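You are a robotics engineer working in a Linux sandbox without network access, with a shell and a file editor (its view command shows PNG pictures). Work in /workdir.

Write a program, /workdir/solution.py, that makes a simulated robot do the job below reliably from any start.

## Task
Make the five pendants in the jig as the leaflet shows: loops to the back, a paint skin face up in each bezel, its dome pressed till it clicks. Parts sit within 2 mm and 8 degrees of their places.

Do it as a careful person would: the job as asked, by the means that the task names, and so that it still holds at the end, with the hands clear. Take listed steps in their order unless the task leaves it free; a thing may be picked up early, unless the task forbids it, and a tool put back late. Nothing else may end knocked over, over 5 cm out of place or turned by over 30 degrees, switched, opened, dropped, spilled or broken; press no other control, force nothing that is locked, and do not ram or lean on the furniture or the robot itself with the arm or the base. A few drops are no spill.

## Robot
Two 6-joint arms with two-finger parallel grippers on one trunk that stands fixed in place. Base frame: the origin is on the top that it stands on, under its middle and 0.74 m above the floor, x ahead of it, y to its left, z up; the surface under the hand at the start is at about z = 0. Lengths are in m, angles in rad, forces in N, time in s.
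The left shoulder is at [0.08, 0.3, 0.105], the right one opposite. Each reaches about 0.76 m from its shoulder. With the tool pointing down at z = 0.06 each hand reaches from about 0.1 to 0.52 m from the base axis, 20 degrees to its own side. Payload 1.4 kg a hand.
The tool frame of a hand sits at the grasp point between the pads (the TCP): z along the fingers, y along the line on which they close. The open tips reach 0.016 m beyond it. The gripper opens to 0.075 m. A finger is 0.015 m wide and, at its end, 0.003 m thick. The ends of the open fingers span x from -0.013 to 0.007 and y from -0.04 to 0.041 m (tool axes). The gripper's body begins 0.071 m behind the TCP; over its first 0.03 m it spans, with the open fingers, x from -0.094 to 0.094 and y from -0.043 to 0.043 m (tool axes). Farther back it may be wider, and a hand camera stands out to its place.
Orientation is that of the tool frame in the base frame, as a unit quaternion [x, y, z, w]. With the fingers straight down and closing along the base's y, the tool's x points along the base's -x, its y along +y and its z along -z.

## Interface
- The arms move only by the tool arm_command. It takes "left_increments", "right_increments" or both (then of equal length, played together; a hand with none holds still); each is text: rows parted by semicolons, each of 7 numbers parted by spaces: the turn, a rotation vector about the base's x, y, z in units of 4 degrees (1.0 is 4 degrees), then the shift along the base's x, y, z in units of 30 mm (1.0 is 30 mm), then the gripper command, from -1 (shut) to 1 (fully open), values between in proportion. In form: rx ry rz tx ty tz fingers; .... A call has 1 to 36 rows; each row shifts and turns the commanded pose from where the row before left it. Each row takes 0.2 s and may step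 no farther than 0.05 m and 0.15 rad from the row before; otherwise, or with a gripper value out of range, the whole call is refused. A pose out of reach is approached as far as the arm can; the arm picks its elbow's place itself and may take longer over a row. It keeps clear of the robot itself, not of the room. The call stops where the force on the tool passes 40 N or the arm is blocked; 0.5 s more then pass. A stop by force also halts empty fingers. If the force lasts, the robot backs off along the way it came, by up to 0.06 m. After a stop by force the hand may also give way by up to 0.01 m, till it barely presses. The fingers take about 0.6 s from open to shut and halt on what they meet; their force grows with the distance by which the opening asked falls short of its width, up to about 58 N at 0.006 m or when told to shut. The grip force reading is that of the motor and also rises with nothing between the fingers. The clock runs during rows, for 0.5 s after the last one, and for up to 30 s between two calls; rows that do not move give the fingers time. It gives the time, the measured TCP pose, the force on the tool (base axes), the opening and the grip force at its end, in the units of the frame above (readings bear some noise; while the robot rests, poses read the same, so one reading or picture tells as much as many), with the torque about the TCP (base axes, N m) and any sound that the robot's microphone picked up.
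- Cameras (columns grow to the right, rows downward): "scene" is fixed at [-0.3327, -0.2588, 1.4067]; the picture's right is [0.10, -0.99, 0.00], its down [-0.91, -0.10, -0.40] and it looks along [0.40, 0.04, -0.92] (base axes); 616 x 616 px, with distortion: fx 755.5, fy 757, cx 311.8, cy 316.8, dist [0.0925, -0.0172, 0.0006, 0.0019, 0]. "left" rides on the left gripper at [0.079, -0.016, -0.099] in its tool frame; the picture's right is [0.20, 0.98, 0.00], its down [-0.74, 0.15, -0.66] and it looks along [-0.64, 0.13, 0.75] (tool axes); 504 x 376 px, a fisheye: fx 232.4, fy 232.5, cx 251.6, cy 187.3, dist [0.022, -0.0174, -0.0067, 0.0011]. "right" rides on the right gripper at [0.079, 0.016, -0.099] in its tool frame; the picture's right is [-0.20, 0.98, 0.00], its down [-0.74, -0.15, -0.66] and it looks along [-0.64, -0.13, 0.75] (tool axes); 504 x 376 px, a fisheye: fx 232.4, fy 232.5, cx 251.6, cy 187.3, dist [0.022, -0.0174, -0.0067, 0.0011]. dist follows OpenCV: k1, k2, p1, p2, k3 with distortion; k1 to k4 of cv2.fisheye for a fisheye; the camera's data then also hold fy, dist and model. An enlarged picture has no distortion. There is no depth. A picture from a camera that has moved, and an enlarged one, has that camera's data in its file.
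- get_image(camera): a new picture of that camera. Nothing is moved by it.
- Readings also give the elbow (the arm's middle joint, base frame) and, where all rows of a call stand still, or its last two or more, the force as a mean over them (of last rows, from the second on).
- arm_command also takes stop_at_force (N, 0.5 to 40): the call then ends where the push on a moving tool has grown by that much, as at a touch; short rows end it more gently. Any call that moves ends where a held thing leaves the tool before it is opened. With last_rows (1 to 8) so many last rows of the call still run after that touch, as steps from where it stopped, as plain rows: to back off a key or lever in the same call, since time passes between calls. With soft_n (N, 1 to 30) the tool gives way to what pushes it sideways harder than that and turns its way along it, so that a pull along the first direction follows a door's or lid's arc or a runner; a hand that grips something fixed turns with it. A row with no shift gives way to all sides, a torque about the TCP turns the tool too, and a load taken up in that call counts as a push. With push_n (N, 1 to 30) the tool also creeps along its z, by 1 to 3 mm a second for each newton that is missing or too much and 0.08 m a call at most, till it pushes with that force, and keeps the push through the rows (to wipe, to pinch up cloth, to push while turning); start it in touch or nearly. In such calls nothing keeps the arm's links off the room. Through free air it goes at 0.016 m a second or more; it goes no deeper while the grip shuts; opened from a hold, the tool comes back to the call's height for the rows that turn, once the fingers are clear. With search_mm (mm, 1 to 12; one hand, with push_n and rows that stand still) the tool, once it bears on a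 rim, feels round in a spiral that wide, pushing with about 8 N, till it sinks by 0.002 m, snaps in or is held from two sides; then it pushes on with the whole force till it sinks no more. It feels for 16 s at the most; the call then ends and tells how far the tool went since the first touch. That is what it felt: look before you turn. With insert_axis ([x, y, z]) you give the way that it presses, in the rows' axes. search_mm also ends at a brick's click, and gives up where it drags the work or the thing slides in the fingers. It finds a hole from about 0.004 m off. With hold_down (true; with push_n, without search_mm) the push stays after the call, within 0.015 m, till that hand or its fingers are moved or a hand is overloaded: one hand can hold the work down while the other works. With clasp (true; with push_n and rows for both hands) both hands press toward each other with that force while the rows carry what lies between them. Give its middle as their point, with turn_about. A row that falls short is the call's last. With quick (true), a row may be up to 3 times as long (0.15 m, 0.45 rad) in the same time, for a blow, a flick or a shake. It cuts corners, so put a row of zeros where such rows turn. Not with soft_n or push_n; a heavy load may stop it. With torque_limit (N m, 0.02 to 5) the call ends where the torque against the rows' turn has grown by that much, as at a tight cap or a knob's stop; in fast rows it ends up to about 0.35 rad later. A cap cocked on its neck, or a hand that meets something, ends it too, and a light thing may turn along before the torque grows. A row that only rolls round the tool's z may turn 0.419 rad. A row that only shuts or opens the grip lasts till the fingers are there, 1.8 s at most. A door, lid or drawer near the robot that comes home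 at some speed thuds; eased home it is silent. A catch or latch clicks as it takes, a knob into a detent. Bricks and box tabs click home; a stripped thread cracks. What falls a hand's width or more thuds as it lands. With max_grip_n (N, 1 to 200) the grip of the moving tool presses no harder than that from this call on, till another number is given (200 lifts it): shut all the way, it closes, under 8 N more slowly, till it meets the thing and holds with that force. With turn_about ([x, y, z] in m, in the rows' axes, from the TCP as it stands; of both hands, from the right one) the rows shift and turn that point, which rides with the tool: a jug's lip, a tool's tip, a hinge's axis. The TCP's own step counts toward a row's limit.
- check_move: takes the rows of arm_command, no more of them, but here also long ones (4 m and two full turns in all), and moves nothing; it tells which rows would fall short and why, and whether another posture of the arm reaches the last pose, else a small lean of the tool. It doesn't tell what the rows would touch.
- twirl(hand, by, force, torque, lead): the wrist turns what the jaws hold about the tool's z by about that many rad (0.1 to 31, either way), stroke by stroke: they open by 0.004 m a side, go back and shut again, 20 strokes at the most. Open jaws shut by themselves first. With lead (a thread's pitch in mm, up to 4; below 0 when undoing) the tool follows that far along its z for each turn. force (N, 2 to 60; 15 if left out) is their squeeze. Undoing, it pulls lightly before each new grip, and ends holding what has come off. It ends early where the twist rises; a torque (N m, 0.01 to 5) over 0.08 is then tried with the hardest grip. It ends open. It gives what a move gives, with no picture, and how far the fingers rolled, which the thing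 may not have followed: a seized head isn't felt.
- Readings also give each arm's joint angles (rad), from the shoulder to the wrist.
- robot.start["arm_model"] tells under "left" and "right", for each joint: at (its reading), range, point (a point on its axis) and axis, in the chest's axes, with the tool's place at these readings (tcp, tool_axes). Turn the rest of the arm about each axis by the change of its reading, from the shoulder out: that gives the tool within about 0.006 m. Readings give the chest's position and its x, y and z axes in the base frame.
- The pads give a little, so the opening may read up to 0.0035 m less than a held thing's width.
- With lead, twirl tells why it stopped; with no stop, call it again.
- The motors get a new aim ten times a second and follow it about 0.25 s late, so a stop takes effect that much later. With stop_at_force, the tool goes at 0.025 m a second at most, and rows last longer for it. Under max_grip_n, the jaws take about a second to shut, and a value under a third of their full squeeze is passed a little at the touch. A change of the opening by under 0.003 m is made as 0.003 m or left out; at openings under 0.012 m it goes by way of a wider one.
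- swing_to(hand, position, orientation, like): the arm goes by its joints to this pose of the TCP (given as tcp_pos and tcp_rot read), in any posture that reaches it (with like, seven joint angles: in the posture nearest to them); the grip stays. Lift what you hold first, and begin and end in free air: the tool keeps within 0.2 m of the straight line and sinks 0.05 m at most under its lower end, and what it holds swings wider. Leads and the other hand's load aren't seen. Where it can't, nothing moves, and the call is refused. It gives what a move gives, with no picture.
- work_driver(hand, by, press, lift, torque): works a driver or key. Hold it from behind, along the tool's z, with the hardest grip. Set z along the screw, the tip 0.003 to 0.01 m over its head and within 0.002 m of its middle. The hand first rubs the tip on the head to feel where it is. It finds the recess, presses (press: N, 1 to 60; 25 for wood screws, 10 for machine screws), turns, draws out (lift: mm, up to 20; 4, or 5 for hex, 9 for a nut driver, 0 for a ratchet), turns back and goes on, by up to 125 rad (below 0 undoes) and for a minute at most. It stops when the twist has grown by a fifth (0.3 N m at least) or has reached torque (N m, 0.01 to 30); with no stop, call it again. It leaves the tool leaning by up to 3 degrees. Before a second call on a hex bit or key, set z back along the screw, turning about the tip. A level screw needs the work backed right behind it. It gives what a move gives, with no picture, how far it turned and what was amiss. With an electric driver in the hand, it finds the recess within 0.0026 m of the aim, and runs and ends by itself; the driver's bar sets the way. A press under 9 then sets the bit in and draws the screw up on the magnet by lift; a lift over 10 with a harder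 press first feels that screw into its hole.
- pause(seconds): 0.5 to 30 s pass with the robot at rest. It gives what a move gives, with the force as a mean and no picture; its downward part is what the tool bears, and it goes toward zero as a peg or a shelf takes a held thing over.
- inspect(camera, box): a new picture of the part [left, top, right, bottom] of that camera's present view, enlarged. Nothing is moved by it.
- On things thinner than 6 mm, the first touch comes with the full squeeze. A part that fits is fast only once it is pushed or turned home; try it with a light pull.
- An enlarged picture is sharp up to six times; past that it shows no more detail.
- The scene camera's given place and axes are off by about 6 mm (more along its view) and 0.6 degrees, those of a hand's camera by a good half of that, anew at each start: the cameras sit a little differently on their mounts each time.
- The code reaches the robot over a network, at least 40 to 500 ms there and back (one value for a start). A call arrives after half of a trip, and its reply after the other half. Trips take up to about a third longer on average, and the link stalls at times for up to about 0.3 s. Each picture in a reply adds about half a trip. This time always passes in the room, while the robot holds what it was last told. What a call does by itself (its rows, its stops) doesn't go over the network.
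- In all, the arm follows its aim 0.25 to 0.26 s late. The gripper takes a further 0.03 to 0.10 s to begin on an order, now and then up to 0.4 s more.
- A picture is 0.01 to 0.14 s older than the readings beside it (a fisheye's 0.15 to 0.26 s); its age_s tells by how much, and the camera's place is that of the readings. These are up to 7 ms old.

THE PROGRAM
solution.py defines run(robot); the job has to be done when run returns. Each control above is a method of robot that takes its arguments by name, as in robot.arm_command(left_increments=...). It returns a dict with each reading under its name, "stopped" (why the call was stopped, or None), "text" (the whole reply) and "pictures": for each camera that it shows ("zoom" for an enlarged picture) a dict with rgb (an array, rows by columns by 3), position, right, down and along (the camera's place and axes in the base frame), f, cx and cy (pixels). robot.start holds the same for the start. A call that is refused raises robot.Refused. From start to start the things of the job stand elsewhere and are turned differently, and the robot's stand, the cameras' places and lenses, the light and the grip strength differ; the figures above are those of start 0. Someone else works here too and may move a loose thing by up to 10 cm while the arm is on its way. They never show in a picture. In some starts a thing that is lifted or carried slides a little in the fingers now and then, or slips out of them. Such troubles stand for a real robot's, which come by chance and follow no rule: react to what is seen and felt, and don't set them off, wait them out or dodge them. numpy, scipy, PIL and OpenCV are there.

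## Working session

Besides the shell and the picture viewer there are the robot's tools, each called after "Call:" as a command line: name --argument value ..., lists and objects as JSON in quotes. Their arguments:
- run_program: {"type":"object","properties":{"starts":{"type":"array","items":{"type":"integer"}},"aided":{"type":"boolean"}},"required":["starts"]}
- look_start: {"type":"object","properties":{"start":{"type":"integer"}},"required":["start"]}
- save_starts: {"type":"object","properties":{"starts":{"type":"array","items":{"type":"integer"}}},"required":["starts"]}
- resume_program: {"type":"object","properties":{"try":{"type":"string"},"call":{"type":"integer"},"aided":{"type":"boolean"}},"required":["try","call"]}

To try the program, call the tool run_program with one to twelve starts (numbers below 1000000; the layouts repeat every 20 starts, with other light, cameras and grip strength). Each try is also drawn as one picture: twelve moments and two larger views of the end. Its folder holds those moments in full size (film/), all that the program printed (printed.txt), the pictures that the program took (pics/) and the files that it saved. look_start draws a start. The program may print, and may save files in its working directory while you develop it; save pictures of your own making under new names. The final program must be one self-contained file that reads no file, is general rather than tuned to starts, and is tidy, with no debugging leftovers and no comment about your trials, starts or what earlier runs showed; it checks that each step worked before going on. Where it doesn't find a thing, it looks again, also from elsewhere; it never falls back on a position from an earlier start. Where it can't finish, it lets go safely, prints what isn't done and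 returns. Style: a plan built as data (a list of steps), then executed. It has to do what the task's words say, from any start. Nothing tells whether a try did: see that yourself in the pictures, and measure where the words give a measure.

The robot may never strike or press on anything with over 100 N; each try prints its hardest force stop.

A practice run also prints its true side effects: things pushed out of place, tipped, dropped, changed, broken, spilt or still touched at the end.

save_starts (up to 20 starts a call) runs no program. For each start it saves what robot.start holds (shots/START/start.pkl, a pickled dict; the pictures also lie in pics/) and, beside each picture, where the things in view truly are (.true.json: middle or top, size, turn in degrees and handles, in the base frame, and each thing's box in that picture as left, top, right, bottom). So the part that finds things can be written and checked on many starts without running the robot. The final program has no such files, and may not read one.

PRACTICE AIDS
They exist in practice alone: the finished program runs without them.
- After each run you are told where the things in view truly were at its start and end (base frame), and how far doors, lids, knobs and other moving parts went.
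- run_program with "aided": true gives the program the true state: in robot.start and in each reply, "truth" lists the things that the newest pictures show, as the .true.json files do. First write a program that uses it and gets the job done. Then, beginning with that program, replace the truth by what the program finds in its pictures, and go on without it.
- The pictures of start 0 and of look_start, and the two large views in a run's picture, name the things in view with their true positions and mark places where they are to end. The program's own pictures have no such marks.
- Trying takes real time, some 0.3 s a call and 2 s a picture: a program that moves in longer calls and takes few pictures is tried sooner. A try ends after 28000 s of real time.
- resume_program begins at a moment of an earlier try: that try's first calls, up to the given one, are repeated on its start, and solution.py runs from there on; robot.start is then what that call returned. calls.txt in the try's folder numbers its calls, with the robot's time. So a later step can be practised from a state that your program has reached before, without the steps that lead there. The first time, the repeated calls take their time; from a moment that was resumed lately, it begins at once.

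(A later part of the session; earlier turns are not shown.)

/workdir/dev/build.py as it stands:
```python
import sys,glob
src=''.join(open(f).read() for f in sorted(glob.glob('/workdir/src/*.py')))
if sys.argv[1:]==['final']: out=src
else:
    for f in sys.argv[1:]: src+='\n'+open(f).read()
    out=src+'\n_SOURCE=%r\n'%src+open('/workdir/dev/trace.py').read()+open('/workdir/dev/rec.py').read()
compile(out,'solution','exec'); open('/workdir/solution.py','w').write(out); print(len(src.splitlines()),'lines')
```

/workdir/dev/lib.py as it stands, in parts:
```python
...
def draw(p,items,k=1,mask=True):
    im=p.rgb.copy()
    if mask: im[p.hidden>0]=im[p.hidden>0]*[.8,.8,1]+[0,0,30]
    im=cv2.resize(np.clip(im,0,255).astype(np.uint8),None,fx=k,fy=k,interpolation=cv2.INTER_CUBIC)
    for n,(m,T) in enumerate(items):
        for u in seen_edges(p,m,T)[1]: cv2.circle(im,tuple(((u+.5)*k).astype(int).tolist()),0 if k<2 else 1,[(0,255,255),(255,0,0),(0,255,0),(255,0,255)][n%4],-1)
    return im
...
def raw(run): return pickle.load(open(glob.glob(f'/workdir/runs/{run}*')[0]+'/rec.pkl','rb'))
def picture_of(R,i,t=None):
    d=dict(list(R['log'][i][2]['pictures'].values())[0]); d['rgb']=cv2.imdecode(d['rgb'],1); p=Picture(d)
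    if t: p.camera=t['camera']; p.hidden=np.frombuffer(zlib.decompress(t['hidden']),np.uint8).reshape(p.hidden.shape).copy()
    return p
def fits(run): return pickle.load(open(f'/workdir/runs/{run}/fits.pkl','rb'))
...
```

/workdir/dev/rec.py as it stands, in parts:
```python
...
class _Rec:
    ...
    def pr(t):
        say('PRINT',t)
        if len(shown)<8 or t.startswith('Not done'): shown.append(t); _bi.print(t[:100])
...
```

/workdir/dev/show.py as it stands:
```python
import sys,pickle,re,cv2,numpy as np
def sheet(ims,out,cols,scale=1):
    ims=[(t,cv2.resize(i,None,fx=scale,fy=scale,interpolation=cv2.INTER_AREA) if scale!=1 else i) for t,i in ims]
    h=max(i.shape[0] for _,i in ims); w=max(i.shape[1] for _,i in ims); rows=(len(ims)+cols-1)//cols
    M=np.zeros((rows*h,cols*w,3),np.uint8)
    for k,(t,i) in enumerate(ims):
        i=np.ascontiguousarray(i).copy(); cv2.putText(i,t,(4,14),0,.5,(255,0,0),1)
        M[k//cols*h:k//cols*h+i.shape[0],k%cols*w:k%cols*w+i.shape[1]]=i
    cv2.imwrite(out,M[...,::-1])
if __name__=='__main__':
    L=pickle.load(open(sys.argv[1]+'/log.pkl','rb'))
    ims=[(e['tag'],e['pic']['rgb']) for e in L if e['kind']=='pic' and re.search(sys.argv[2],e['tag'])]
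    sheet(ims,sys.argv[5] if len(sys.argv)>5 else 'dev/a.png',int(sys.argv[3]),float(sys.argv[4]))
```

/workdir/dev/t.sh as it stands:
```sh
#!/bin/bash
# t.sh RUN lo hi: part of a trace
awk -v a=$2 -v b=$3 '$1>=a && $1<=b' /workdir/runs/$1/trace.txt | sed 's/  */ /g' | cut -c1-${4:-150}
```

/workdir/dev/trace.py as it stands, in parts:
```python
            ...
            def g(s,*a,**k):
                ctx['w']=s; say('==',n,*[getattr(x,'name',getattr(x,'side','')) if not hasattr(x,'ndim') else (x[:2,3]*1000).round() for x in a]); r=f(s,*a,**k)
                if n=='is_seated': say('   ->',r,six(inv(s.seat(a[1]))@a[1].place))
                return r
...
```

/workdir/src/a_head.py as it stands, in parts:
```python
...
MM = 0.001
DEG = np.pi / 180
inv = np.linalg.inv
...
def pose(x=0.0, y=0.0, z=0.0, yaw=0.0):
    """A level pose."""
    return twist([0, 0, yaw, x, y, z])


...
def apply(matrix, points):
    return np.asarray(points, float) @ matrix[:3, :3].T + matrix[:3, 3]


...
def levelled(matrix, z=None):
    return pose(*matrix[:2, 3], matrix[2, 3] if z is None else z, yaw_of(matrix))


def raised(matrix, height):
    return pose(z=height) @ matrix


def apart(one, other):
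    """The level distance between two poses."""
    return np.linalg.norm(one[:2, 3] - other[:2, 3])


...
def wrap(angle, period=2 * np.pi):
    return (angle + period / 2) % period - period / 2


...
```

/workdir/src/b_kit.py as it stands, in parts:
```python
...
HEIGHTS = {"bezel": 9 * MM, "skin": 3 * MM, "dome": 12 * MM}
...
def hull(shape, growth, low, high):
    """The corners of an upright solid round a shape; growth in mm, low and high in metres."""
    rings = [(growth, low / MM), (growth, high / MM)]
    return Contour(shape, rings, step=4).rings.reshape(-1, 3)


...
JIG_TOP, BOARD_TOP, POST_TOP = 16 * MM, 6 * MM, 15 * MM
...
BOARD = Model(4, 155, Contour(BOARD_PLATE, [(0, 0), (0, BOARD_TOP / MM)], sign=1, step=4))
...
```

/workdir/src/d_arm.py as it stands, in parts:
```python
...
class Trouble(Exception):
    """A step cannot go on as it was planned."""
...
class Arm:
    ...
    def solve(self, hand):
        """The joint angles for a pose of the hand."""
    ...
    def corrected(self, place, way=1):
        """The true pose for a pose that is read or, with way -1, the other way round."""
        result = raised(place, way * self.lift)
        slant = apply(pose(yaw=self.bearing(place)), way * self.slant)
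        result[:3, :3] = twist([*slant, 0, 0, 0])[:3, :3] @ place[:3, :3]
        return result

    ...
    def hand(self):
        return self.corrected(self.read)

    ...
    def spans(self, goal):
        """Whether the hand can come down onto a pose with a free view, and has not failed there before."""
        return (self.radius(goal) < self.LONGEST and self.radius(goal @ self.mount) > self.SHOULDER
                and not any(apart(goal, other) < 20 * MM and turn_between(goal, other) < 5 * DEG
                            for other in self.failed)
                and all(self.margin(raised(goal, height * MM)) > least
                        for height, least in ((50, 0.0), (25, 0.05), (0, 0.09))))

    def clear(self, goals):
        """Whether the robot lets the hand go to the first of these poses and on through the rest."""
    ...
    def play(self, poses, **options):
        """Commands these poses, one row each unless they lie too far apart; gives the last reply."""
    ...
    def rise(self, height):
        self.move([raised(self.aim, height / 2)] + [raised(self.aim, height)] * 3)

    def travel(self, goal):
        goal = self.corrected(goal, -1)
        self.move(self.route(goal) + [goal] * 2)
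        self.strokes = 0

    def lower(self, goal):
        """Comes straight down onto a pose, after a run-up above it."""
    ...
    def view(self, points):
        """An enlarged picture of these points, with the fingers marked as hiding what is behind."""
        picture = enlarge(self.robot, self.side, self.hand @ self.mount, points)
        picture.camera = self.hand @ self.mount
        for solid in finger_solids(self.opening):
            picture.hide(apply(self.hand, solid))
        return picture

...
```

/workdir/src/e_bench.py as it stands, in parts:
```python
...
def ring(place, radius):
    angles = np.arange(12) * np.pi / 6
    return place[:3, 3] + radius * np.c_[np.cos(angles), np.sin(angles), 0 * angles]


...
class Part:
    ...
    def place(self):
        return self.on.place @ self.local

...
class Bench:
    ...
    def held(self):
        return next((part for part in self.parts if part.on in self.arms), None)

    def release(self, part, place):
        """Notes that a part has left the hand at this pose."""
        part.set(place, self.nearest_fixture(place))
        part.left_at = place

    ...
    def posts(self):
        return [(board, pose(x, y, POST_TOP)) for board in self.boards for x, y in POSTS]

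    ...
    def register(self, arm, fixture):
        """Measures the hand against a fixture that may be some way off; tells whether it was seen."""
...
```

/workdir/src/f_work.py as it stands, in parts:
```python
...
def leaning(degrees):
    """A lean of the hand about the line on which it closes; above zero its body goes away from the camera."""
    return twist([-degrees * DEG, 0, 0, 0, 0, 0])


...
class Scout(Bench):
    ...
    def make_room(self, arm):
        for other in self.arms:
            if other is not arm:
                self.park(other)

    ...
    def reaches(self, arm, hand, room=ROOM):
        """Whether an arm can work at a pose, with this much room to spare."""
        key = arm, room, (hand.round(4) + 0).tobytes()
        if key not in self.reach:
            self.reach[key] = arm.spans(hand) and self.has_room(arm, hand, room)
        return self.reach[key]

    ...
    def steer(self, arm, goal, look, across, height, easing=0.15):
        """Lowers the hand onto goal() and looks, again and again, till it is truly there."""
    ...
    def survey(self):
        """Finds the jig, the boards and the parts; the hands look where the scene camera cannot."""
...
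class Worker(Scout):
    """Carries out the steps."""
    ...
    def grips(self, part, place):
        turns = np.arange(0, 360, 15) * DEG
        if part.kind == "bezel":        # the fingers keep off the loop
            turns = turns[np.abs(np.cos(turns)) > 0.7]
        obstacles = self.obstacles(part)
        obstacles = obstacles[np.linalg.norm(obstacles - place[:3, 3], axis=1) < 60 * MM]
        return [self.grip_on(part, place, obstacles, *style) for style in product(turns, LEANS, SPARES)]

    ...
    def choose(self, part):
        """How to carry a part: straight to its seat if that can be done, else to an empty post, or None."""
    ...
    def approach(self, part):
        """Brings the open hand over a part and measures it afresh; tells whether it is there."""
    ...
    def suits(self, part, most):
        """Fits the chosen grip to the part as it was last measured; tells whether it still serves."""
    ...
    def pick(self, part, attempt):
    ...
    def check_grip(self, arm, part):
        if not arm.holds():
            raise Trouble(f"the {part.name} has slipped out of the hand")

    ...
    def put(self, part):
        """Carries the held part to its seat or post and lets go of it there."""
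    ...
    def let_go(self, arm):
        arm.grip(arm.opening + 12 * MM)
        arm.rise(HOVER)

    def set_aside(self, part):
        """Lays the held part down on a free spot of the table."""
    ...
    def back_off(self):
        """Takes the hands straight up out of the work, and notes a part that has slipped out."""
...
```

```bash
cd /workdir; cat dev/rec.py; cat > dev/x9.py <<'E'

TRIP=60
def trip_pose(s,arm,board,post):
    there=board.place@post; best=None
    for yaw in np.arange(0,360,10)*DEG:
        spot=post@pose(yaw=yaw); hand=board.place@spot@leaning(TRIP)
        goals=[board.place@spot@pose(0,y*MM,z*MM)@leaning(TRIP) for y,z in ((-30,10),(0,3))]
        if not all(arm.spans(g) for g in goals): continue
        j=arm.solve(hand); wrist=apply(inv(s.jig.place)@hand,(0,0,.2))
        cost=abs(j[1]+j[2]+j[3]-np.pi)+20*max(wrist[1]-.1,0)
        if (best is None or cost<best[0]) and arm.clear([raised(goals[0],.03)]+goals): best=cost,spot,j
    return best
def trip(s,part,board,spot,force):
    arm=part.on
    def there(): return board.place@spot
    def snap(): arm.view(ring(arm.hand,50*MM))
    body=apply(part.local,hull(part.shape,part.growth,0,HEIGHTS[part.kind]))
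    low=min(apply(leaning(TRIP+t),body)[:,2].min() for t in (0,15,30)); front=apply(leaning(TRIP),body)[:,1].max()
    h=BOARD_TOP-POST_TOP+.5*MM-low; y0=-14*MM-front
    def at(y,z,lean=TRIP): return there()@pose(0,y,z)@leaning(lean)
    def look():
        s.check_grip(arm,part); s.register(arm,board)
    arm.lower(at(y0,h+20*MM)); look()
    s.steer(arm,lambda: at(y0,h),look,2*MM,1.2*MM)
    snap()
    arm.play([arm.aim]*3,max_grip_n=force)
    step=apply(levelled(there(),0),(0,1,0))-apply(levelled(there(),0),(0,0,0))
    for half in range(2):
        r=arm.play([pose(*(step*(-y0+3*MM)/2*k/5))@arm.aim for k in (1,2,3,4,5,5)],max_grip_n=force); snap(); print('sweep',(inv(there())@arm.hand)[:3,3].round(4),arm.halted)
    s.steer(arm,lambda: at(0,h+2*MM,50),look,2*MM,2*MM)
    arm.lower(at(0,9*MM,50)); snap(); print('down',(inv(there())@arm.hand)[:3,3].round(4))
    s.release(part,there()); s.let_go(arm); snap()
def run(robot):
    w=Worker(robot); w.survey()
    for name,force in NAMES:
        part=next(p for p in w.parts if p.name==name and not p.done)
        try:
            board,post=min(w.posts(),key=lambda b:apart(b[0].place@b[1],part.place))
            w.carry=w.choose(part); g=w.carry.grip
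            w.approach(part)
            if part.kind=='bezel':
                G=sorted(w.grips(part,part.place),key=lambda g:g.cost+abs(wrap(g.turn-np.pi)))
                print([(round(g.turn/DEG),g.lean) for g in G if w.reaches(w.carry.arm,part.place@g.hand)][:2])
            w.suits(part,9); w.pick(part,0)
            best=trip_pose(w,part.on,board,post); print(name,best and best[2].round(2))
            if best is None: w.put(part); continue
            trip(w,part,board,best[1],force); part.done.add('x')
        except Trouble as t:
            print('TROUBLE',name,t); w.back_off()
            if w.held(): w.set_aside(w.held())
    w.make_room(None)
NAMES=[('purple square skin',4),('green oval skin',4),('pink round skin',4),('clear square dome',4),('clear oval dome',4),('silver square bezel',4),('silver round bezel',4)]
E
python3 dev/build.py dev/x9.py
```

```text
# ---- dev recorder
import pickle as _pickle, traceback as _tb, builtins as _bi
class _Rec:
    def __init__(s,robot):
        s._r=robot; s.start=robot.start; s.Refused=robot.Refused; s.log=[]
    def __getattr__(s,n):
        f=getattr(s._r,n)
        def call(**k):
            try: r=f(**k)
            except Exception as e: s.log.append((n,k,e.__class__.__name__+str(e))); raise
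            q=dict(r); q['pictures']={c:{a:(b if a!='rgb' else cv2.imencode('.png',np.ascontiguousarray(b),[16,1])[1]) for a,b in p.items()} for c,p in r.get('pictures',{}).items()}
            s.log.append((n,k,q)); return r
        return call
_run=run
def run(robot):
    rec=_Rec(robot); lines=[]; shown=[]
    def say(*a): lines.append(' '.join(map(str,(len(rec.log)-1,*a))))
    def pr(t):
        say('PRINT',t)
        if len(shown)<8 or t.startswith('Not done'): shown.append(t); _bi.print(t[:100])
    globals()['print']=pr
    TR,_=_instrument(globals(),lambda:len(rec.log)-1,say)
    try: _run(rec)
    except Exception: _bi.print(_tb.format_exc()[-900:]); say('Error',_tb.format_exc())
    finally:
        _pickle.dump(dict(start=dict(robot.start),log=rec.log,source=_SOURCE),open('rec.pkl','wb'))
        open('trace.txt','w').write('\n'.join(lines)+'\n'); _pickle.dump(TR,open('fits.pkl','wb'))
1837 lines
```

Call:
run_program --starts '[0]'

```text
start 0: the program ran to its end; ended at 40 s after 28 calls; force stops 0; side effects: pd skin4 is still touched; picture: runs/027_start0/film.png
truly, at the start (base frame, m): round bezel middle [0.184, -0.075, 0.02], turned -101.0 degrees; round paint skin middle [0.204, -0.432, 0.016], turned -93.0 degrees; oval bezel middle [0.253, 0.122, 0.02], turned -115.0 degrees; oval paint skin middle [0.296, 0.034, 0.016], turned -114.0 degrees; round bezel middle [0.254, -0.1, 0.02], turned -105.0 degrees; round paint skin middle [0.319, 0.1, 0.016], turned -109.0 degrees; square bezel middle [0.207, -0.009, 0.02], turned -102.0 degrees; square paint skin middle [0.213, -0.501, 0.016], turned -78.0 degrees; square bezel middle [0.229, 0.056, 0.02], turned -121.0 degrees; square paint skin middle [0.273, -0.032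, 0.016], turned -99.0 degrees; round glass dome middle [0.139, -0.51, 0.021], turned -91.0 degrees; oval glass dome middle [0.222, -0.571, 0.021], turned -87.0 degrees; round glass dome middle [0.157, -0.649, 0.021], turned -83.0 degrees; square glass dome middle [0.131, -0.441, 0.021], turned -79.0 degrees; square glass dome middle [0.148, -0.58, 0.021], turned -75.0 degrees; leaflet middle [0.506, -0.311, 0.133], turned -98.0 degrees
truly, at the end (base frame, m): round bezel middle [0.184, -0.075, 0.02], turned -101.0 degrees; round paint skin middle [0.204, -0.432, 0.016], turned -93.0 degrees; oval bezel middle [0.253, 0.122, 0.02], turned -115.0 degrees; oval paint skin middle [0.296, 0.034, 0.016], turned -114.0 degrees; round bezel middle [0.254, -0.1, 0.02], turned -105.0 degrees; round paint skin middle [0.319, 0.1, 0.016], turned -109.0 degrees; square bezel middle [0.207, -0.009, 0.02], turned -102.0 degrees; square paint skin middle [0.213, -0.501, 0.016], turned -78.0 degrees; square bezel middle [0.229, 0.056, 0.02], turned -121.0 degrees; square paint skin middle [0.271, -0.036, 0.037], turned -98.0 degrees; round glass dome middle [0.139, -0.51, 0.021], turned -91.0 degrees; oval glass dome middle [0.222, -0.571, 0.021], turned -87.0 degrees; round glass dome middle [0.157, -0.649, 0.021], turned -83.0 degrees; square glass dome middle [0.131, -0.441, 0.021], turned -79.0 degrees; square glass dome middle [0.148, -0.58, 0.021], turned -75.0 degrees; bezel board middle [0.249, 0.013, 0.008], turned -109.0 degrees
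Traceback (most recent call last):
  File "solution.py", line 1925, in run
    try: _run(rec)
         ~~~~^^^^^
  File "solution.py", line 1830, in run
    best=trip_pose(w,part.on,board,post); print(name,best and best[2].round(2))
                                          ~~~~~^^^^^^^^^^^^^^^^^^^^^^^^^^^^^^^^
TypeError: run.<locals>.pr() takes 1 positional argument but 2 were given
```

```bash
cd /workdir; python3 - <<'E'
s=open('dev/rec.py').read().replace("    def pr(t):\n","    def pr(*a):\n        t=' '.join(map(str,a))\n"); open('dev/rec.py','w').write(s)
E
python3 dev/build.py dev/x9.py
```

```text
1837 lines
```

Call:
run_program --starts '[0]'

```text
start 0: the program ran to its end; ended at 100 s after 45 calls; force stops 2, the hardest at 42 N; side effects: pd skin4 is still touched; picture: runs/028_start0/film.png
truly, at the start (base frame, m): round bezel middle [0.184, -0.075, 0.02], turned -101.0 degrees; round paint skin middle [0.204, -0.432, 0.016], turned -93.0 degrees; oval bezel middle [0.253, 0.122, 0.02], turned -115.0 degrees; oval paint skin middle [0.296, 0.034, 0.016], turned -114.0 degrees; round bezel middle [0.254, -0.1, 0.02], turned -105.0 degrees; round paint skin middle [0.319, 0.1, 0.016], turned -109.0 degrees; square bezel middle [0.207, -0.009, 0.02], turned -102.0 degrees; square paint skin middle [0.213, -0.501, 0.016], turned -78.0 degrees; square bezel middle [0.229, 0.056, 0.02], turned -121.0 degrees; square paint skin middle [0.273, -0.032, 0.016], turned -99.0 degrees; round glass dome middle [0.139, -0.51, 0.021], turned -91.0 degrees; oval glass dome middle [0.222, -0.571, 0.021], turned -87.0 degrees; round glass dome middle [0.157, -0.649, 0.021], turned -83.0 degrees; square glass dome middle [0.131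, -0.441, 0.021], turned -79.0 degrees; square glass dome middle [0.148, -0.58, 0.021], turned -75.0 degrees; leaflet middle [0.506, -0.311, 0.133], turned -98.0 degrees
truly, at the end (base frame, m): round bezel middle [0.348, -0.075, 0.017], turned -100.0 degrees; round paint skin middle [0.204, -0.432, 0.016], turned -93.0 degrees; oval bezel middle [0.406, 0.143, 0.02], turned -113.0 degrees; oval paint skin middle [0.452, 0.056, 0.016], turned -112.0 degrees; round bezel middle [0.414, -0.078, 0.02], turned -104.0 degrees; round paint skin middle [0.473, 0.123, 0.016], turned -107.0 degrees; square bezel middle [0.371, 0.004, 0.02], turned -97.0 degrees; square paint skin middle [0.213, -0.501, 0.016], turned -78.0 degrees; square bezel middle [0.385, 0.076, 0.02], turned -119.0 degrees; square paint skin middle [0.209, -0.127, 0.004], turned -36.0 degrees; round glass dome middle [0.139, -0.51, 0.021], turned -91.0 degrees; oval glass dome middle [0.222, -0.571, 0.021], turned -87.0 degrees; round glass dome middle [0.157, -0.649, 0.021], turned -83.0 degrees; square glass dome middle [0.131, -0.441, 0.021], turned -79.0 degrees; square glass dome middle [0.148, -0.58, 0.021], turned -75.0 degrees; bezel board middle [0.407, 0.033, 0.008], turned -108.0 degrees
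purple square skin [ 1.42  0.44  2.32  0.4   2.62 -1.56]
TROUBLE purple square skin the right arm was halted: stopped in row 18 (right hand): the force on th
lution.py", line 1596, in set_aside
    arm.lower(raised(spot, height - min(low, 0)))
    ~~~~~~~~~^^^^^^^^^^^^^^^^^^^^^^^^^^^^^^^^^^^^
  File "solution.py", line 1861, in lower
    l0(s,goal,*a,**k); say('lower',s.side[0],(goal[:3,3]*1000).round(1),six(inv(goal)@s.hand),'lag',(s.lag*1000).round(0).astype(int))
    ~~^^^^^^^^^^^^^^^
  File "solution.py", line 720, in lower
    self.move(lead + run_up + [raised(end, height * MM) for height in (18, 12, 8, 5, 3, 1.5, 0, 0, 0)])
    ~~~~~~~~~^^^^^^^^^^^^^^^^^^^^^^^^^^^^^^^^^^^^^^^^^^^^^^^^^^^^^^^^^^^^^^^^^^^^^^^^^^^^^^^^^^^^^^^^^^
  File "solution.py", line 684, in move
    raise Trouble(f"the {self.side} arm was halted: {self.halted}")
<run_path>.Trouble: the right arm was halted: stopped in row 13 (right hand): the force on the tool passed its limit at 42 N (the readings are from after the stop); the commanded pose is now the measured one
```

```bash
cd /workdir; dev/t.sh 028_start0 20 50 220
```

```text
20 lower r [276.8 -49.5 17.8] [ 0.3 0.0 0.3 | -0.78 0.58 0.36] lag [-5 11 5 -7 6 -7]
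21 locate sq-skin True 1.00/115 x1 [ 0.1 0.0 -0.1 | -0.09 -0.12 -0.11] sight tilt 0 z 17.1
21 within [ 0.2 -0.0 0.3 | -0.70 0.71 0.47] True
22 play {'max_grip_n': 15} w 32.3 F [-0.5, -0.7, 2.0] z 16.6 
24 locate sq-skin True 0.97/79 x1 [ -0.3 0.5 0.1 | -0.00 -0.09 -0.04] pick tilt 2 z 36.3
27 PRINT purple square skin [ 1.42 0.44 2.32 0.4 2.62 -1.56]
29 lower r [303.5 -55.1 42. ] [ -0.0 -1.8 -2.0 | 6.79 -5.14 3.15] lag [-7 32 6 25 8 2]
30 fit BOARD 0.77/194 x39 [ 2.5 0.4 0.8 | -6.58 16.20 -4.59] register
31 lower r [319.2 -53.3 22. ] [ -5.9 -0.3 0.8 | 7.86 -32.70 20.93] lag [-20 36 22 -8 -16 9]
32 fit BOARD 0.76/197 x39 [ -0.6 -0.4 0.4 | -1.82 17.13 -4.18] register
32 within [ -6.6 -0.1 0.4 | 8.49 -27.46 38.91] False
33 lower r [337.1 -56.7 22. ] [ -5.2 -0.1 0.6 | 7.87 -33.22 17.53] lag [-27 38 31 -24 -28 24]
34 fit BOARD 0.75/198 x39 [ -0.2 -0.4 0.3 | -2.39 19.31 -3.86] register
34 within [ -5.4 0.0 0.2 | 8.28 -26.60 36.67] False
35 lower r [356.7 -60.1 22. ] [ -6.0 -0.2 -0.9 | 7.52 -36.44 16.23] lag [-32 39 36 -22 -34 32]
36 fit BOARD 0.74/197 x39 [ -0.2 -0.3 0.4 | -5.20 21.62 -3.79] register
36 within [ -6.2 0.1 -1.3 | 5.59 -28.36 37.80] False
37 lower r [379.5 -61.6 22. ] [ -6.8 -0.1 -6.8 | 0.96 -42.47 17.10] lag [-34 40 38 -8 -37 36]
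38 fit BOARD 0.74/193 x39 [ -0.0 -0.1 1.3 | -9.76 20.77 -1.88] register
38 within [ -6.9 1.0 -7.4 | -5.96 -32.47 38.16] False
39 lower r [403.5 -58.3 22. ] [ -7.7 0.8 -14.1 | -9.48 -46.99 17.28] lag [-34 40 39 8 -38 38]
40 fit BOARD 0.72/166 x39 [ 7.9 5.4 3.9 | -2.95 35.16 -34.77] register
40 within [ 0.3 7.1 -12.1 | -1.38 -64.07 52.78] False
41 play {} w 32.3 F [-0.5, 0.6, 0.6] z 125.5 stopped in row 18 (right hand): the force on the tool passed its limit stops so far: 1, the hardest at 41 N
41 PRINT TROUBLE purple square skin the right arm was halted: stopped in row 18 (right hand): the force on the tool passed its limit at 41 N (the readings are from after the stop); the commanded pose is now the measured 
42 play {} w 32.3 F [-0.7, 0.4, 0.4] z 121.7 stops so far: 1, the hardest at 41 N
42 == set_aside purple square skin
43 play {} w 32.3 F [0.5, 0.3, -0.3] z 52.8 stops so far: 1, the hardest at 41 N
44 play {} w 32.3 F [-0.5, 0.2, -0.1] z 51.5 stopped in row 13 (right hand): the force on the tool passed its limit stops so far: 2, the hardest at 42 N
44 Error Traceback (most recent call last):
```

View /workdir/runs/028_start0/film.png

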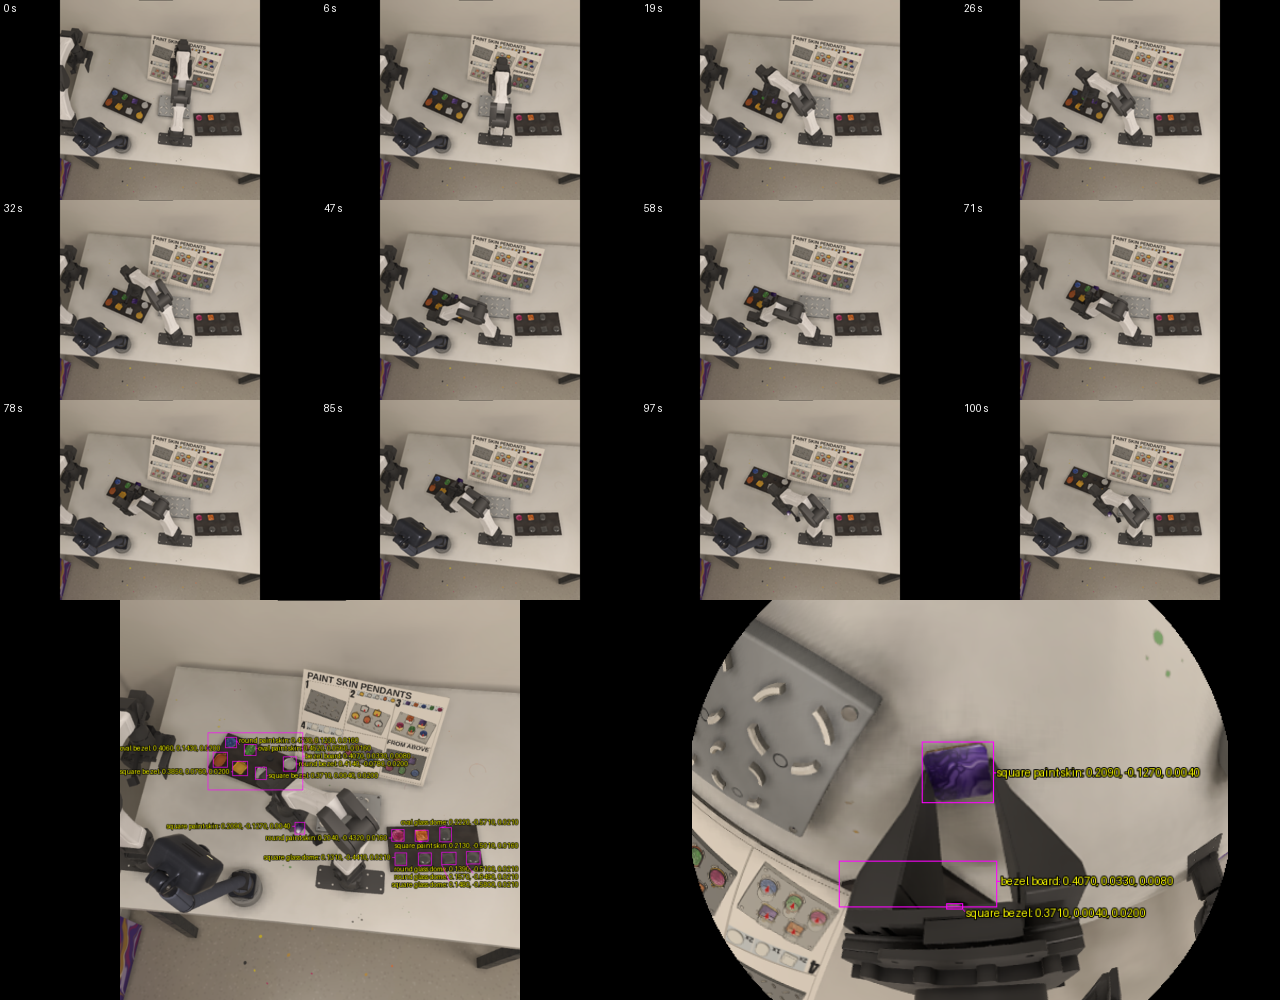

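```bash
cd /workdir
cat > dev/x9.py <<'E'

BACK,TRIP=-32,35
def trip_pose(s,arm,board,post):
    best=None
    for yaw in np.arange(0,360,10)*DEG:
        spot=post@pose(yaw=yaw); hand=board.place@spot@leaning(TRIP)
        goals=[board.place@spot@pose(0,y*MM,z*MM)@leaning(l) for y,z,l in ((0,3,BACK),(-30,10,TRIP),(0,3,TRIP))]
        if not all(arm.spans(g) for g in goals): continue
        j=arm.solve(hand)
        cost=abs(j[5])
        if (best is None or cost<best[0]) and arm.clear([raised(goals[0],.03)]+goals): best=cost,spot,j
    return best
def trip(s,part,board,spot,force):
    arm=part.on
    def there(): return board.place@spot
    def snap(): arm.view(ring(arm.hand,40*MM))
    def at(y,z,lean=TRIP): return there()@pose(0,y,z)@leaning(lean)
    def look():
        s.check_grip(arm,part); s.register(arm,board)
        if abs(arm.hand[2,3]-arm.corrected(arm.aim)[2,3])>.02: raise Trouble('blocked')
    body=apply(part.local,hull(part.shape,part.growth,0,HEIGHTS[part.kind]))
    under,over=body[:,2].min(),body[:,2].max(); pivot=over/2
    arm.lower(at(0,30*MM,BACK)); look()
    s.steer(arm,lambda: at(0,16*MM,BACK),look,2*MM,1.5*MM)
    r=arm.play([arm.aim]*4,max_grip_n=force); print('grip',r[arm.side+'_grasp_force'],r[arm.side+'_width'])
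    arm.lower(at(pivot*np.sin(-BACK*DEG),pivot*(1-np.cos(BACK*DEG))-under,BACK)); snap(); print('flat',(inv(there())@arm.hand)[:3,3].round(4))
    arm.rise(25*MM); snap()
    body=apply(pose(z=pivot)@leaning(-BACK)@pose(z=-pivot),body)
    low=min(apply(leaning(TRIP+t),body)[:,2].min() for t in (0,15,30)); front=apply(leaning(TRIP),body)[:,1].max()
    h=BOARD_TOP-POST_TOP+.5*MM-low; y0=-14*MM-front
    arm.travel(at(y0,h+25*MM)); arm.lower(at(y0,h+20*MM)); look()
    s.steer(arm,lambda: at(y0,h),look,2*MM,1.2*MM)
    snap()
    step=apply(levelled(there(),0),(0,1,0))-apply(levelled(there(),0),(0,0,0))
    for half in range(2):
        r=arm.play([pose(*(step*(-y0+3*MM)/2*k/5))@arm.aim for k in (1,2,3,4,5,5)],max_grip_n=force); snap(); print('sweep',(inv(there())@arm.hand)[:3,3].round(4),arm.halted)
    s.steer(arm,lambda: at(0,h+2*MM,30),look,2*MM,2*MM)
    arm.lower(at(0,8*MM,30)); snap(); print('down',(inv(there())@arm.hand)[:3,3].round(4))
    s.release(part,there()); s.let_go(arm); snap()
def run(robot):
    w=Worker(robot); w.survey()
    for name,force in NAMES:
        part=next(p for p in w.parts if p.name==name and not p.done)
        try:
            board,post=min(w.posts(),key=lambda b:apart(b[0].place@b[1],part.place))
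            w.carry=w.choose(part); g=w.carry.grip
            w.approach(part)
            w.suits(part,9); w.pick(part,0)
            best=trip_pose(w,part.on,board,post); print(name,best and best[2].round(2))
            if best is None: w.put(part); continue
            trip(w,part,board,best[1],force); part.done.add('x')
        except Trouble as t:
            print('TROUBLE',name,t); w.back_off()
            if w.held(): return
    w.make_room(None)
NAMES=[('purple square skin',2),('green oval skin',2),('pink round skin',2),('clear square dome',2),('clear oval dome',2),('silver square bezel',2),('silver round bezel',2)]
E
python3 dev/build.py dev/x9.py
```

```text
1841 lines
```

Call:
run_program --starts '[0]'

```text
start 0: the program ran to its end; ended at 132 s after 60 calls; force stops 0; side effects: pd skin4 is still touched; picture: runs/029_start0/film.png
truly, at the start (base frame, m): round bezel middle [0.184, -0.075, 0.02], turned -101.0 degrees; round paint skin middle [0.204, -0.432, 0.016], turned -93.0 degrees; oval bezel middle [0.253, 0.122, 0.02], turned -115.0 degrees; oval paint skin middle [0.296, 0.034, 0.016], turned -114.0 degrees; round bezel middle [0.254, -0.1, 0.02], turned -105.0 degrees; round paint skin middle [0.319, 0.1, 0.016], turned -109.0 degrees; square bezel middle [0.207, -0.009, 0.02], turned -102.0 degrees; square paint skin middle [0.213, -0.501, 0.016], turned -78.0 degrees; square bezel middle [0.229, 0.056, 0.02], turned -121.0 degrees; square paint skin middle [0.273, -0.032, 0.016], turned -99.0 degrees; round glass dome middle [0.139, -0.51, 0.021], turned -91.0 degrees; oval glass dome middle [0.222, -0.571, 0.021], turned -87.0 degrees; round glass dome middle [0.157, -0.649, 0.021], turned -83.0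 degrees; square glass dome middle [0.131, -0.441, 0.021], turned -79.0 degrees; square glass dome middle [0.148, -0.58, 0.021], turned -75.0 degrees; leaflet middle [0.506, -0.311, 0.133], turned -98.0 degrees
truly, at the end (base frame, m): round bezel middle [0.184, -0.075, 0.02], turned -101.0 degrees; round paint skin middle [0.204, -0.432, 0.016], turned -93.0 degrees; oval bezel middle [0.253, 0.122, 0.02], turned -115.0 degrees; oval paint skin middle [0.296, 0.034, 0.016], turned -114.0 degrees; round bezel middle [0.254, -0.1, 0.02], turned -105.0 degrees; round paint skin middle [0.319, 0.1, 0.016], turned -109.0 degrees; square bezel middle [0.207, -0.009, 0.02], turned -102.0 degrees; square paint skin middle [0.213, -0.501, 0.016], turned -78.0 degrees; square bezel middle [0.229, 0.056, 0.02], turned -121.0 degrees; square paint skin middle [0.281, 0.002, 0.057], turned -119.0 degrees; round glass dome middle [0.139, -0.51, 0.021], turned -91.0 degrees; oval glass dome middle [0.222, -0.571, 0.021], turned -87.0 degrees; round glass dome middle [0.157, -0.649, 0.021], turned -83.0 degrees; square glass dome middle [0.131, -0.441, 0.021], turned -79.0 degrees; square glass dome middle [0.148, -0.58, 0.021], turned -75.0 degrees; bezel board middle [0.249, 0.013, 0.008], turned -109.0 degrees
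purple square skin [0.49 0.67 1.57 1.27 1.07 0.89]
TROUBLE purple square skin the right hand does not settle where it should
```

```bash
cd /workdir; dev/t.sh 029_start0 24 70 160; cd dev; python3 - <<'E'
from lib import *
R=raw('029_start0'); TR=fits('029_start0'); ims=[]
idx=[i for i,(n,k,r) in enumerate(R['log']) if n=='inspect' and i>24][:3]
for i in idx:
    t=max((t for t in TR if t['i']==i),key=lambda t:t['support']); p=picture_of(R,i,t); ims.append((str(i),draw(p,[(BOARD,t['pose'])])))
sheet(ims,'a.png',3,1)
E
```

```text
24 lower r [276.9 -49.7 17.7] [ -0.1 0.0 -0.1 | -0.55 0.49 0.14] lag [-4 13 5 -7 7 -5]
25 locate sq-skin True 0.99/115 x1 [ -0.1 -0.1 -0.0 | -0.27 -0.23 0.02] sight tilt 1 z 17.1
25 within [ -0.1 0.1 -0.1 | -0.28 0.72 0.12] True
26 play {'max_grip_n': 15} w 32.6 F [0.5, 0.5, 0.0] z 14.7 
28 locate sq-skin True 0.99/76 x1 [ -0.1 -0.8 0.1 | -0.01 0.17 0.10] pick tilt 2 z 37.5
30 PRINT purple square skin [0.49 0.67 1.57 1.27 1.07 0.89]
32 lower r [278.9 -51.2 45. ] [ -0.1 -0.0 0.0 | 0.46 -1.37 -0.47] lag [-6 13 0 -3 9 -7]
33 fit BOARD 0.70/97 x39 [ -1.8 0.2 0.0 | -4.54 4.84 3.46] register
34 lower r [286.1 -48.9 31. ] [ -0.1 0.0 -0.1 | -0.31 0.74 0.25] lag [-5 13 2 -4 10 -7]
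35 fit BOARD 0.73/77 x39 [-11.1 0.1 0.4 | -33.40 -5.50 14.96] register
35 within [ 10.9 1.4 -1.4 | 32.68 2.85 -9.26] False
37 lower r [296. -16.7 31. ] [ 0.0 -0.0 0.0 | -0.26 0.64 -0.13] lag [-3 12 5 -6 9 -5]
38 fit BOARD 0.82/115 x39 [ 13.8 0.1 -0.6 | 39.09 8.54 -17.21] register
38 within [-13.5 -1.9 1.9 | -39.57 1.30 9.89] False
40 lower r [281.3 -53.5 31. ] [ -0.1 0.0 -0.1 | -0.55 -0.38 0.94] lag [ -5 11 8 -9 10 -10]
41 fit BOARD 0.77/73 x39 [ -9.7 2.8 6.5 | -25.88 -12.74 19.18] register
41 within [ 10.0 -4.3 -5.1 | 28.56 1.66 -10.54] False
43 lower r [288.4 -24.2 31. ] [ -0.1 -0.1 -0.0 | -0.21 0.52 -0.80] lag [-3 9 10 -9 11 -8]
44 fit BOARD 0.81/111 x39 [ 11.1 -2.8 -7.1 | 26.80 10.80 -17.07] register
44 within [-11.5 4.4 5.6 | -28.14 0.84 11.36] False
46 lower r [280.4 -51.7 31. ] [ 0.3 -0.1 -0.0 | 0.46 0.21 -0.33] lag [ -4 9 8 -9 6 -11]
47 fit BOARD 0.74/78 x39 [-11.5 0.5 0.8 | -31.54 -3.90 18.94] register
47 within [ 11.8 0.8 -1.5 | 31.95 -0.86 -12.02] False
49 lower r [290.9 -21.5 31. ] [ -0.4 0.2 0.0 | 0.05 -0.25 0.73] lag [-3 13 5 -6 12 -7]
50 fit BOARD 0.78/91 x39 [ -5.7 0.4 -0.0 | -9.84 2.37 7.77] register
50 within [ 5.3 0.8 -0.2 | 10.40 -5.14 -1.18] False
51 lower r [298.6 -13.9 31. ] [ 0.2 -0.1 0.3 | -0.32 0.15 0.05] lag [-4 11 7 -7 10 -5]
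52 fit BOARD 0.87/121 x39 [ 16.0 -0.2 -0.0 | 42.91 9.75 -22.20] register
52 within [-15.6 -2.2 1.7 | -43.09 3.79 12.61] False
54 lower r [281.2 -53.2 31. ] [ 0.1 -0.2 0.0 | 0.16 -0.35 -0.56] lag [ -4 8 9 -10 9 -8]
55 fit BOARD 0.81/77 x39 [-12.3 0.2 0.2 | -37.57 -4.75 18.22] register
55 within [ 12.2 1.3 -1.2 | 37.08 1.00 -12.48] False
57 lower r [292.4 -17.2 31. ] [ -0.2 0.3 -0.2 | 1.05 -0.29 -0.10] lag [-2 18 -6 1 13 -7]
58 fit BOARD 0.78/118 x39 [ 12.3 0.5 -0.2 | 37.72 10.85 -16.30] register
58 within [-12.2 -1.8 1.4 | -36.36 -1.96 12.41] False
58 PRINT TROUBLE purple square skin the right hand does not settle where it should
```

View /workdir/dev/a.png

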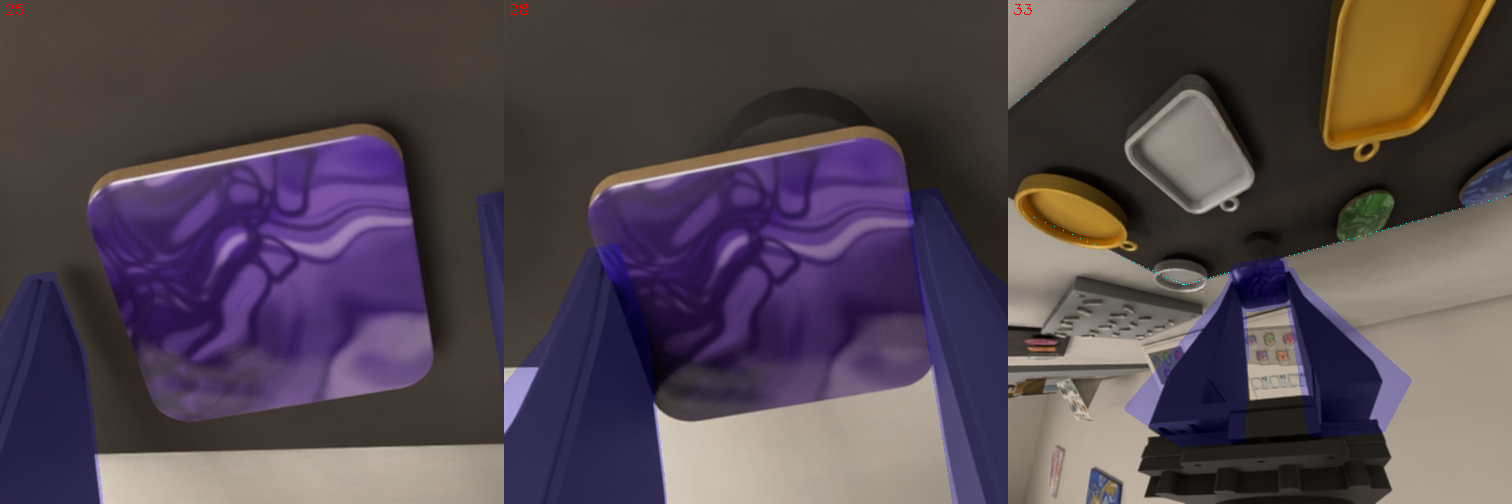

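```bash
cd /workdir; python3 - <<'E'
s=open('dev/x9.py').read()
s=s.replace("""    arm.lower(at(0,30*MM,BACK)); look()
    s.steer(arm,lambda: at(0,16*MM,BACK),look,2*MM,1.5*MM)
""","""    arm.lower(at(0,30*MM,0)); look()
    s.steer(arm,lambda: at(0,16*MM,0),look,2*MM,1.5*MM)
    arm.travel(at(0,45*MM,BACK)); arm.lower(at(0,16*MM,BACK)); snap()
""")
open('dev/x9.py','w').write(s)
E
python3 dev/build.py dev/x9.py
```

```text
1842 lines
```

Call:
run_program --starts '[0]'

```text
start 0: the program ran to its end; ended at 320 s after 150 calls; force stops 0; side effects: pd skin0 is still touched; picture: runs/030_start0/film.png
truly, at the start (base frame, m): round bezel middle [0.184, -0.075, 0.02], turned -101.0 degrees; round paint skin middle [0.204, -0.432, 0.016], turned -93.0 degrees; oval bezel middle [0.253, 0.122, 0.02], turned -115.0 degrees; oval paint skin middle [0.296, 0.034, 0.016], turned -114.0 degrees; round bezel middle [0.254, -0.1, 0.02], turned -105.0 degrees; round paint skin middle [0.319, 0.1, 0.016], turned -109.0 degrees; square bezel middle [0.207, -0.009, 0.02], turned -102.0 degrees; square paint skin middle [0.213, -0.501, 0.016], turned -78.0 degrees; square bezel middle [0.229, 0.056, 0.02], turned -121.0 degrees; square paint skin middle [0.273, -0.032, 0.016], turned -99.0 degrees; round glass dome middle [0.139, -0.51, 0.021], turned -91.0 degrees; oval glass dome middle [0.222, -0.571, 0.021], turned -87.0 degrees; round glass dome middle [0.157, -0.649, 0.021], turned -83.0 degrees; square glass dome middle [0.131, -0.441, 0.021], turned -79.0 degrees; square glass dome middle [0.148, -0.58, 0.021], turned -75.0 degrees; leaflet middle [0.506, -0.311, 0.133], turned -98.0 degrees
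truly, at the end (base frame, m): round bezel middle [0.189, -0.074, 0.02], turned -101.0 degrees; round paint skin middle [0.204, -0.428, 0.052], turned 174.0 degrees; oval bezel middle [0.257, 0.123, 0.02], turned -115.0 degrees; oval paint skin middle [0.278, 0.025, 0.013], turned -64.0 degrees; round bezel middle [0.259, -0.099, 0.02], turned -105.0 degrees; round paint skin middle [0.323, 0.101, 0.016], turned -109.0 degrees; square bezel middle [0.212, -0.008, 0.02], turned -102.0 degrees; square paint skin middle [0.213, -0.501, 0.016], turned -78.0 degrees; square bezel middle [0.234, 0.056, 0.02], turned -121.0 degrees; square paint skin middle [0.278, -0.032, 0.016], turned -118.0 degrees; round glass dome middle [0.139, -0.51, 0.021], turned -91.0 degrees; oval glass dome middle [0.222, -0.571, 0.021], turned -87.0 degrees; round glass dome middle [0.157, -0.649, 0.021], turned -83.0 degrees; square glass dome middle [0.131, -0.441, 0.021], turned -79.0 degrees; square glass dome middle [0.148, -0.58, 0.021], turned -75.0 degrees; dome board middle [0.181, -0.541, 0.008], turned -83.0 degrees
purple square skin [0.49 0.67 1.57 1.27 1.07 0.89]
grip 6.5 0.0326
flat [-0.0004  0.0011  0.0011]
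sweep [ 0.0018 -0.0176  0.0083] None
sweep [ 0.002  -0.0038  0.0087] None
down [-0.0001  0.0007  0.0083]
green oval skin [0.55 0.85 1.26 1.43 1.1  0.82]
grip 6.4 0.0296
```

```bash
cd /workdir; grep -E "PRINT|play" runs/030_start0/trace.txt | cut -c1-150; cd dev; cat > snaps.py <<'E'
"""snaps.py RUN lo hi cols scale: the pictures that no fit used"""
from lib import *
run=sys.argv[1]; R=raw(run); TR=fits(run); used={t['i'] for t in TR}
idx=[i for i,(n,k,r) in enumerate(R['log']) if n=='inspect' and i not in used and int(sys.argv[2])<=i<=int(sys.argv[3])]
sheet([(str(i),picture_of(R,i).rgb.astype(np.uint8)) for i in idx],'a.png',int(sys.argv[4]),float(sys.argv[5]))
E
python3 snaps.py 030_start0 20 150 8 0.48
```

```text
24 play {'max_grip_n': 15} w 32.3 F [-1.0, -0.6, 1.3] z 16.6  
28 PRINT purple square skin [0.49 0.67 1.57 1.27 1.07 0.89]
36 play {'max_grip_n': 2} w 32.6 F [-1.5, 0.0, 0.5] z 28.5  
36 PRINT grip 6.5 0.0326
38 PRINT flat [-0.0004  0.0011  0.0011]
47 play {'max_grip_n': 2} w 32.6 F [-1.9, -0.4, 1.2] z 23.3  
48 PRINT sweep [ 0.0018 -0.0176  0.0083] None
49 play {'max_grip_n': 2} w 32.6 F [-1.4, -0.6, 1.3] z 23.7  
50 PRINT sweep [ 0.002  -0.0038  0.0087] None
54 PRINT down [-0.0001  0.0007  0.0083]
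55 play {'max_grip_n': 15} w 44.5 F [0.5, -0.4, 0.7] z 21.9  
69 play {'max_grip_n': 15} w 29.2 F [0.5, -0.3, 1.3] z 13.5  
72 PRINT green oval skin [0.55 0.85 1.26 1.43 1.1  0.82]
81 play {'max_grip_n': 2} w 29.6 F [-1.7, -1.0, 0.5] z 29.9  
81 PRINT grip 6.4 0.0296
83 PRINT flat [0.0012 0.0041 0.0022]
94 play {'max_grip_n': 2} w 29.6 F [-3.1, -0.2, 0.6] z 24.1  
95 PRINT sweep [-0.0036 -0.0189  0.0091] None
96 play {'max_grip_n': 2} w 29.6 F [-3.1, 0.2, 0.1] z 25.6  
97 PRINT sweep [-0.0029 -0.0054  0.0106] None
105 PRINT down [-0.0007 -0.0024  0.0125]
106 play {'max_grip_n': 15} w 41.8 F [0.1, 0.1, 0.8] z 21.9  
123 play {'max_grip_n': 15} w 35.0 F [0.3, 0.7, 1.3] z 13.4  
127 PRINT pink round skin [-1.07  0.42  2.01  1.26  1.27  0.46]
148 PRINT TROUBLE pink round skin the right hand does not settle where it should
```

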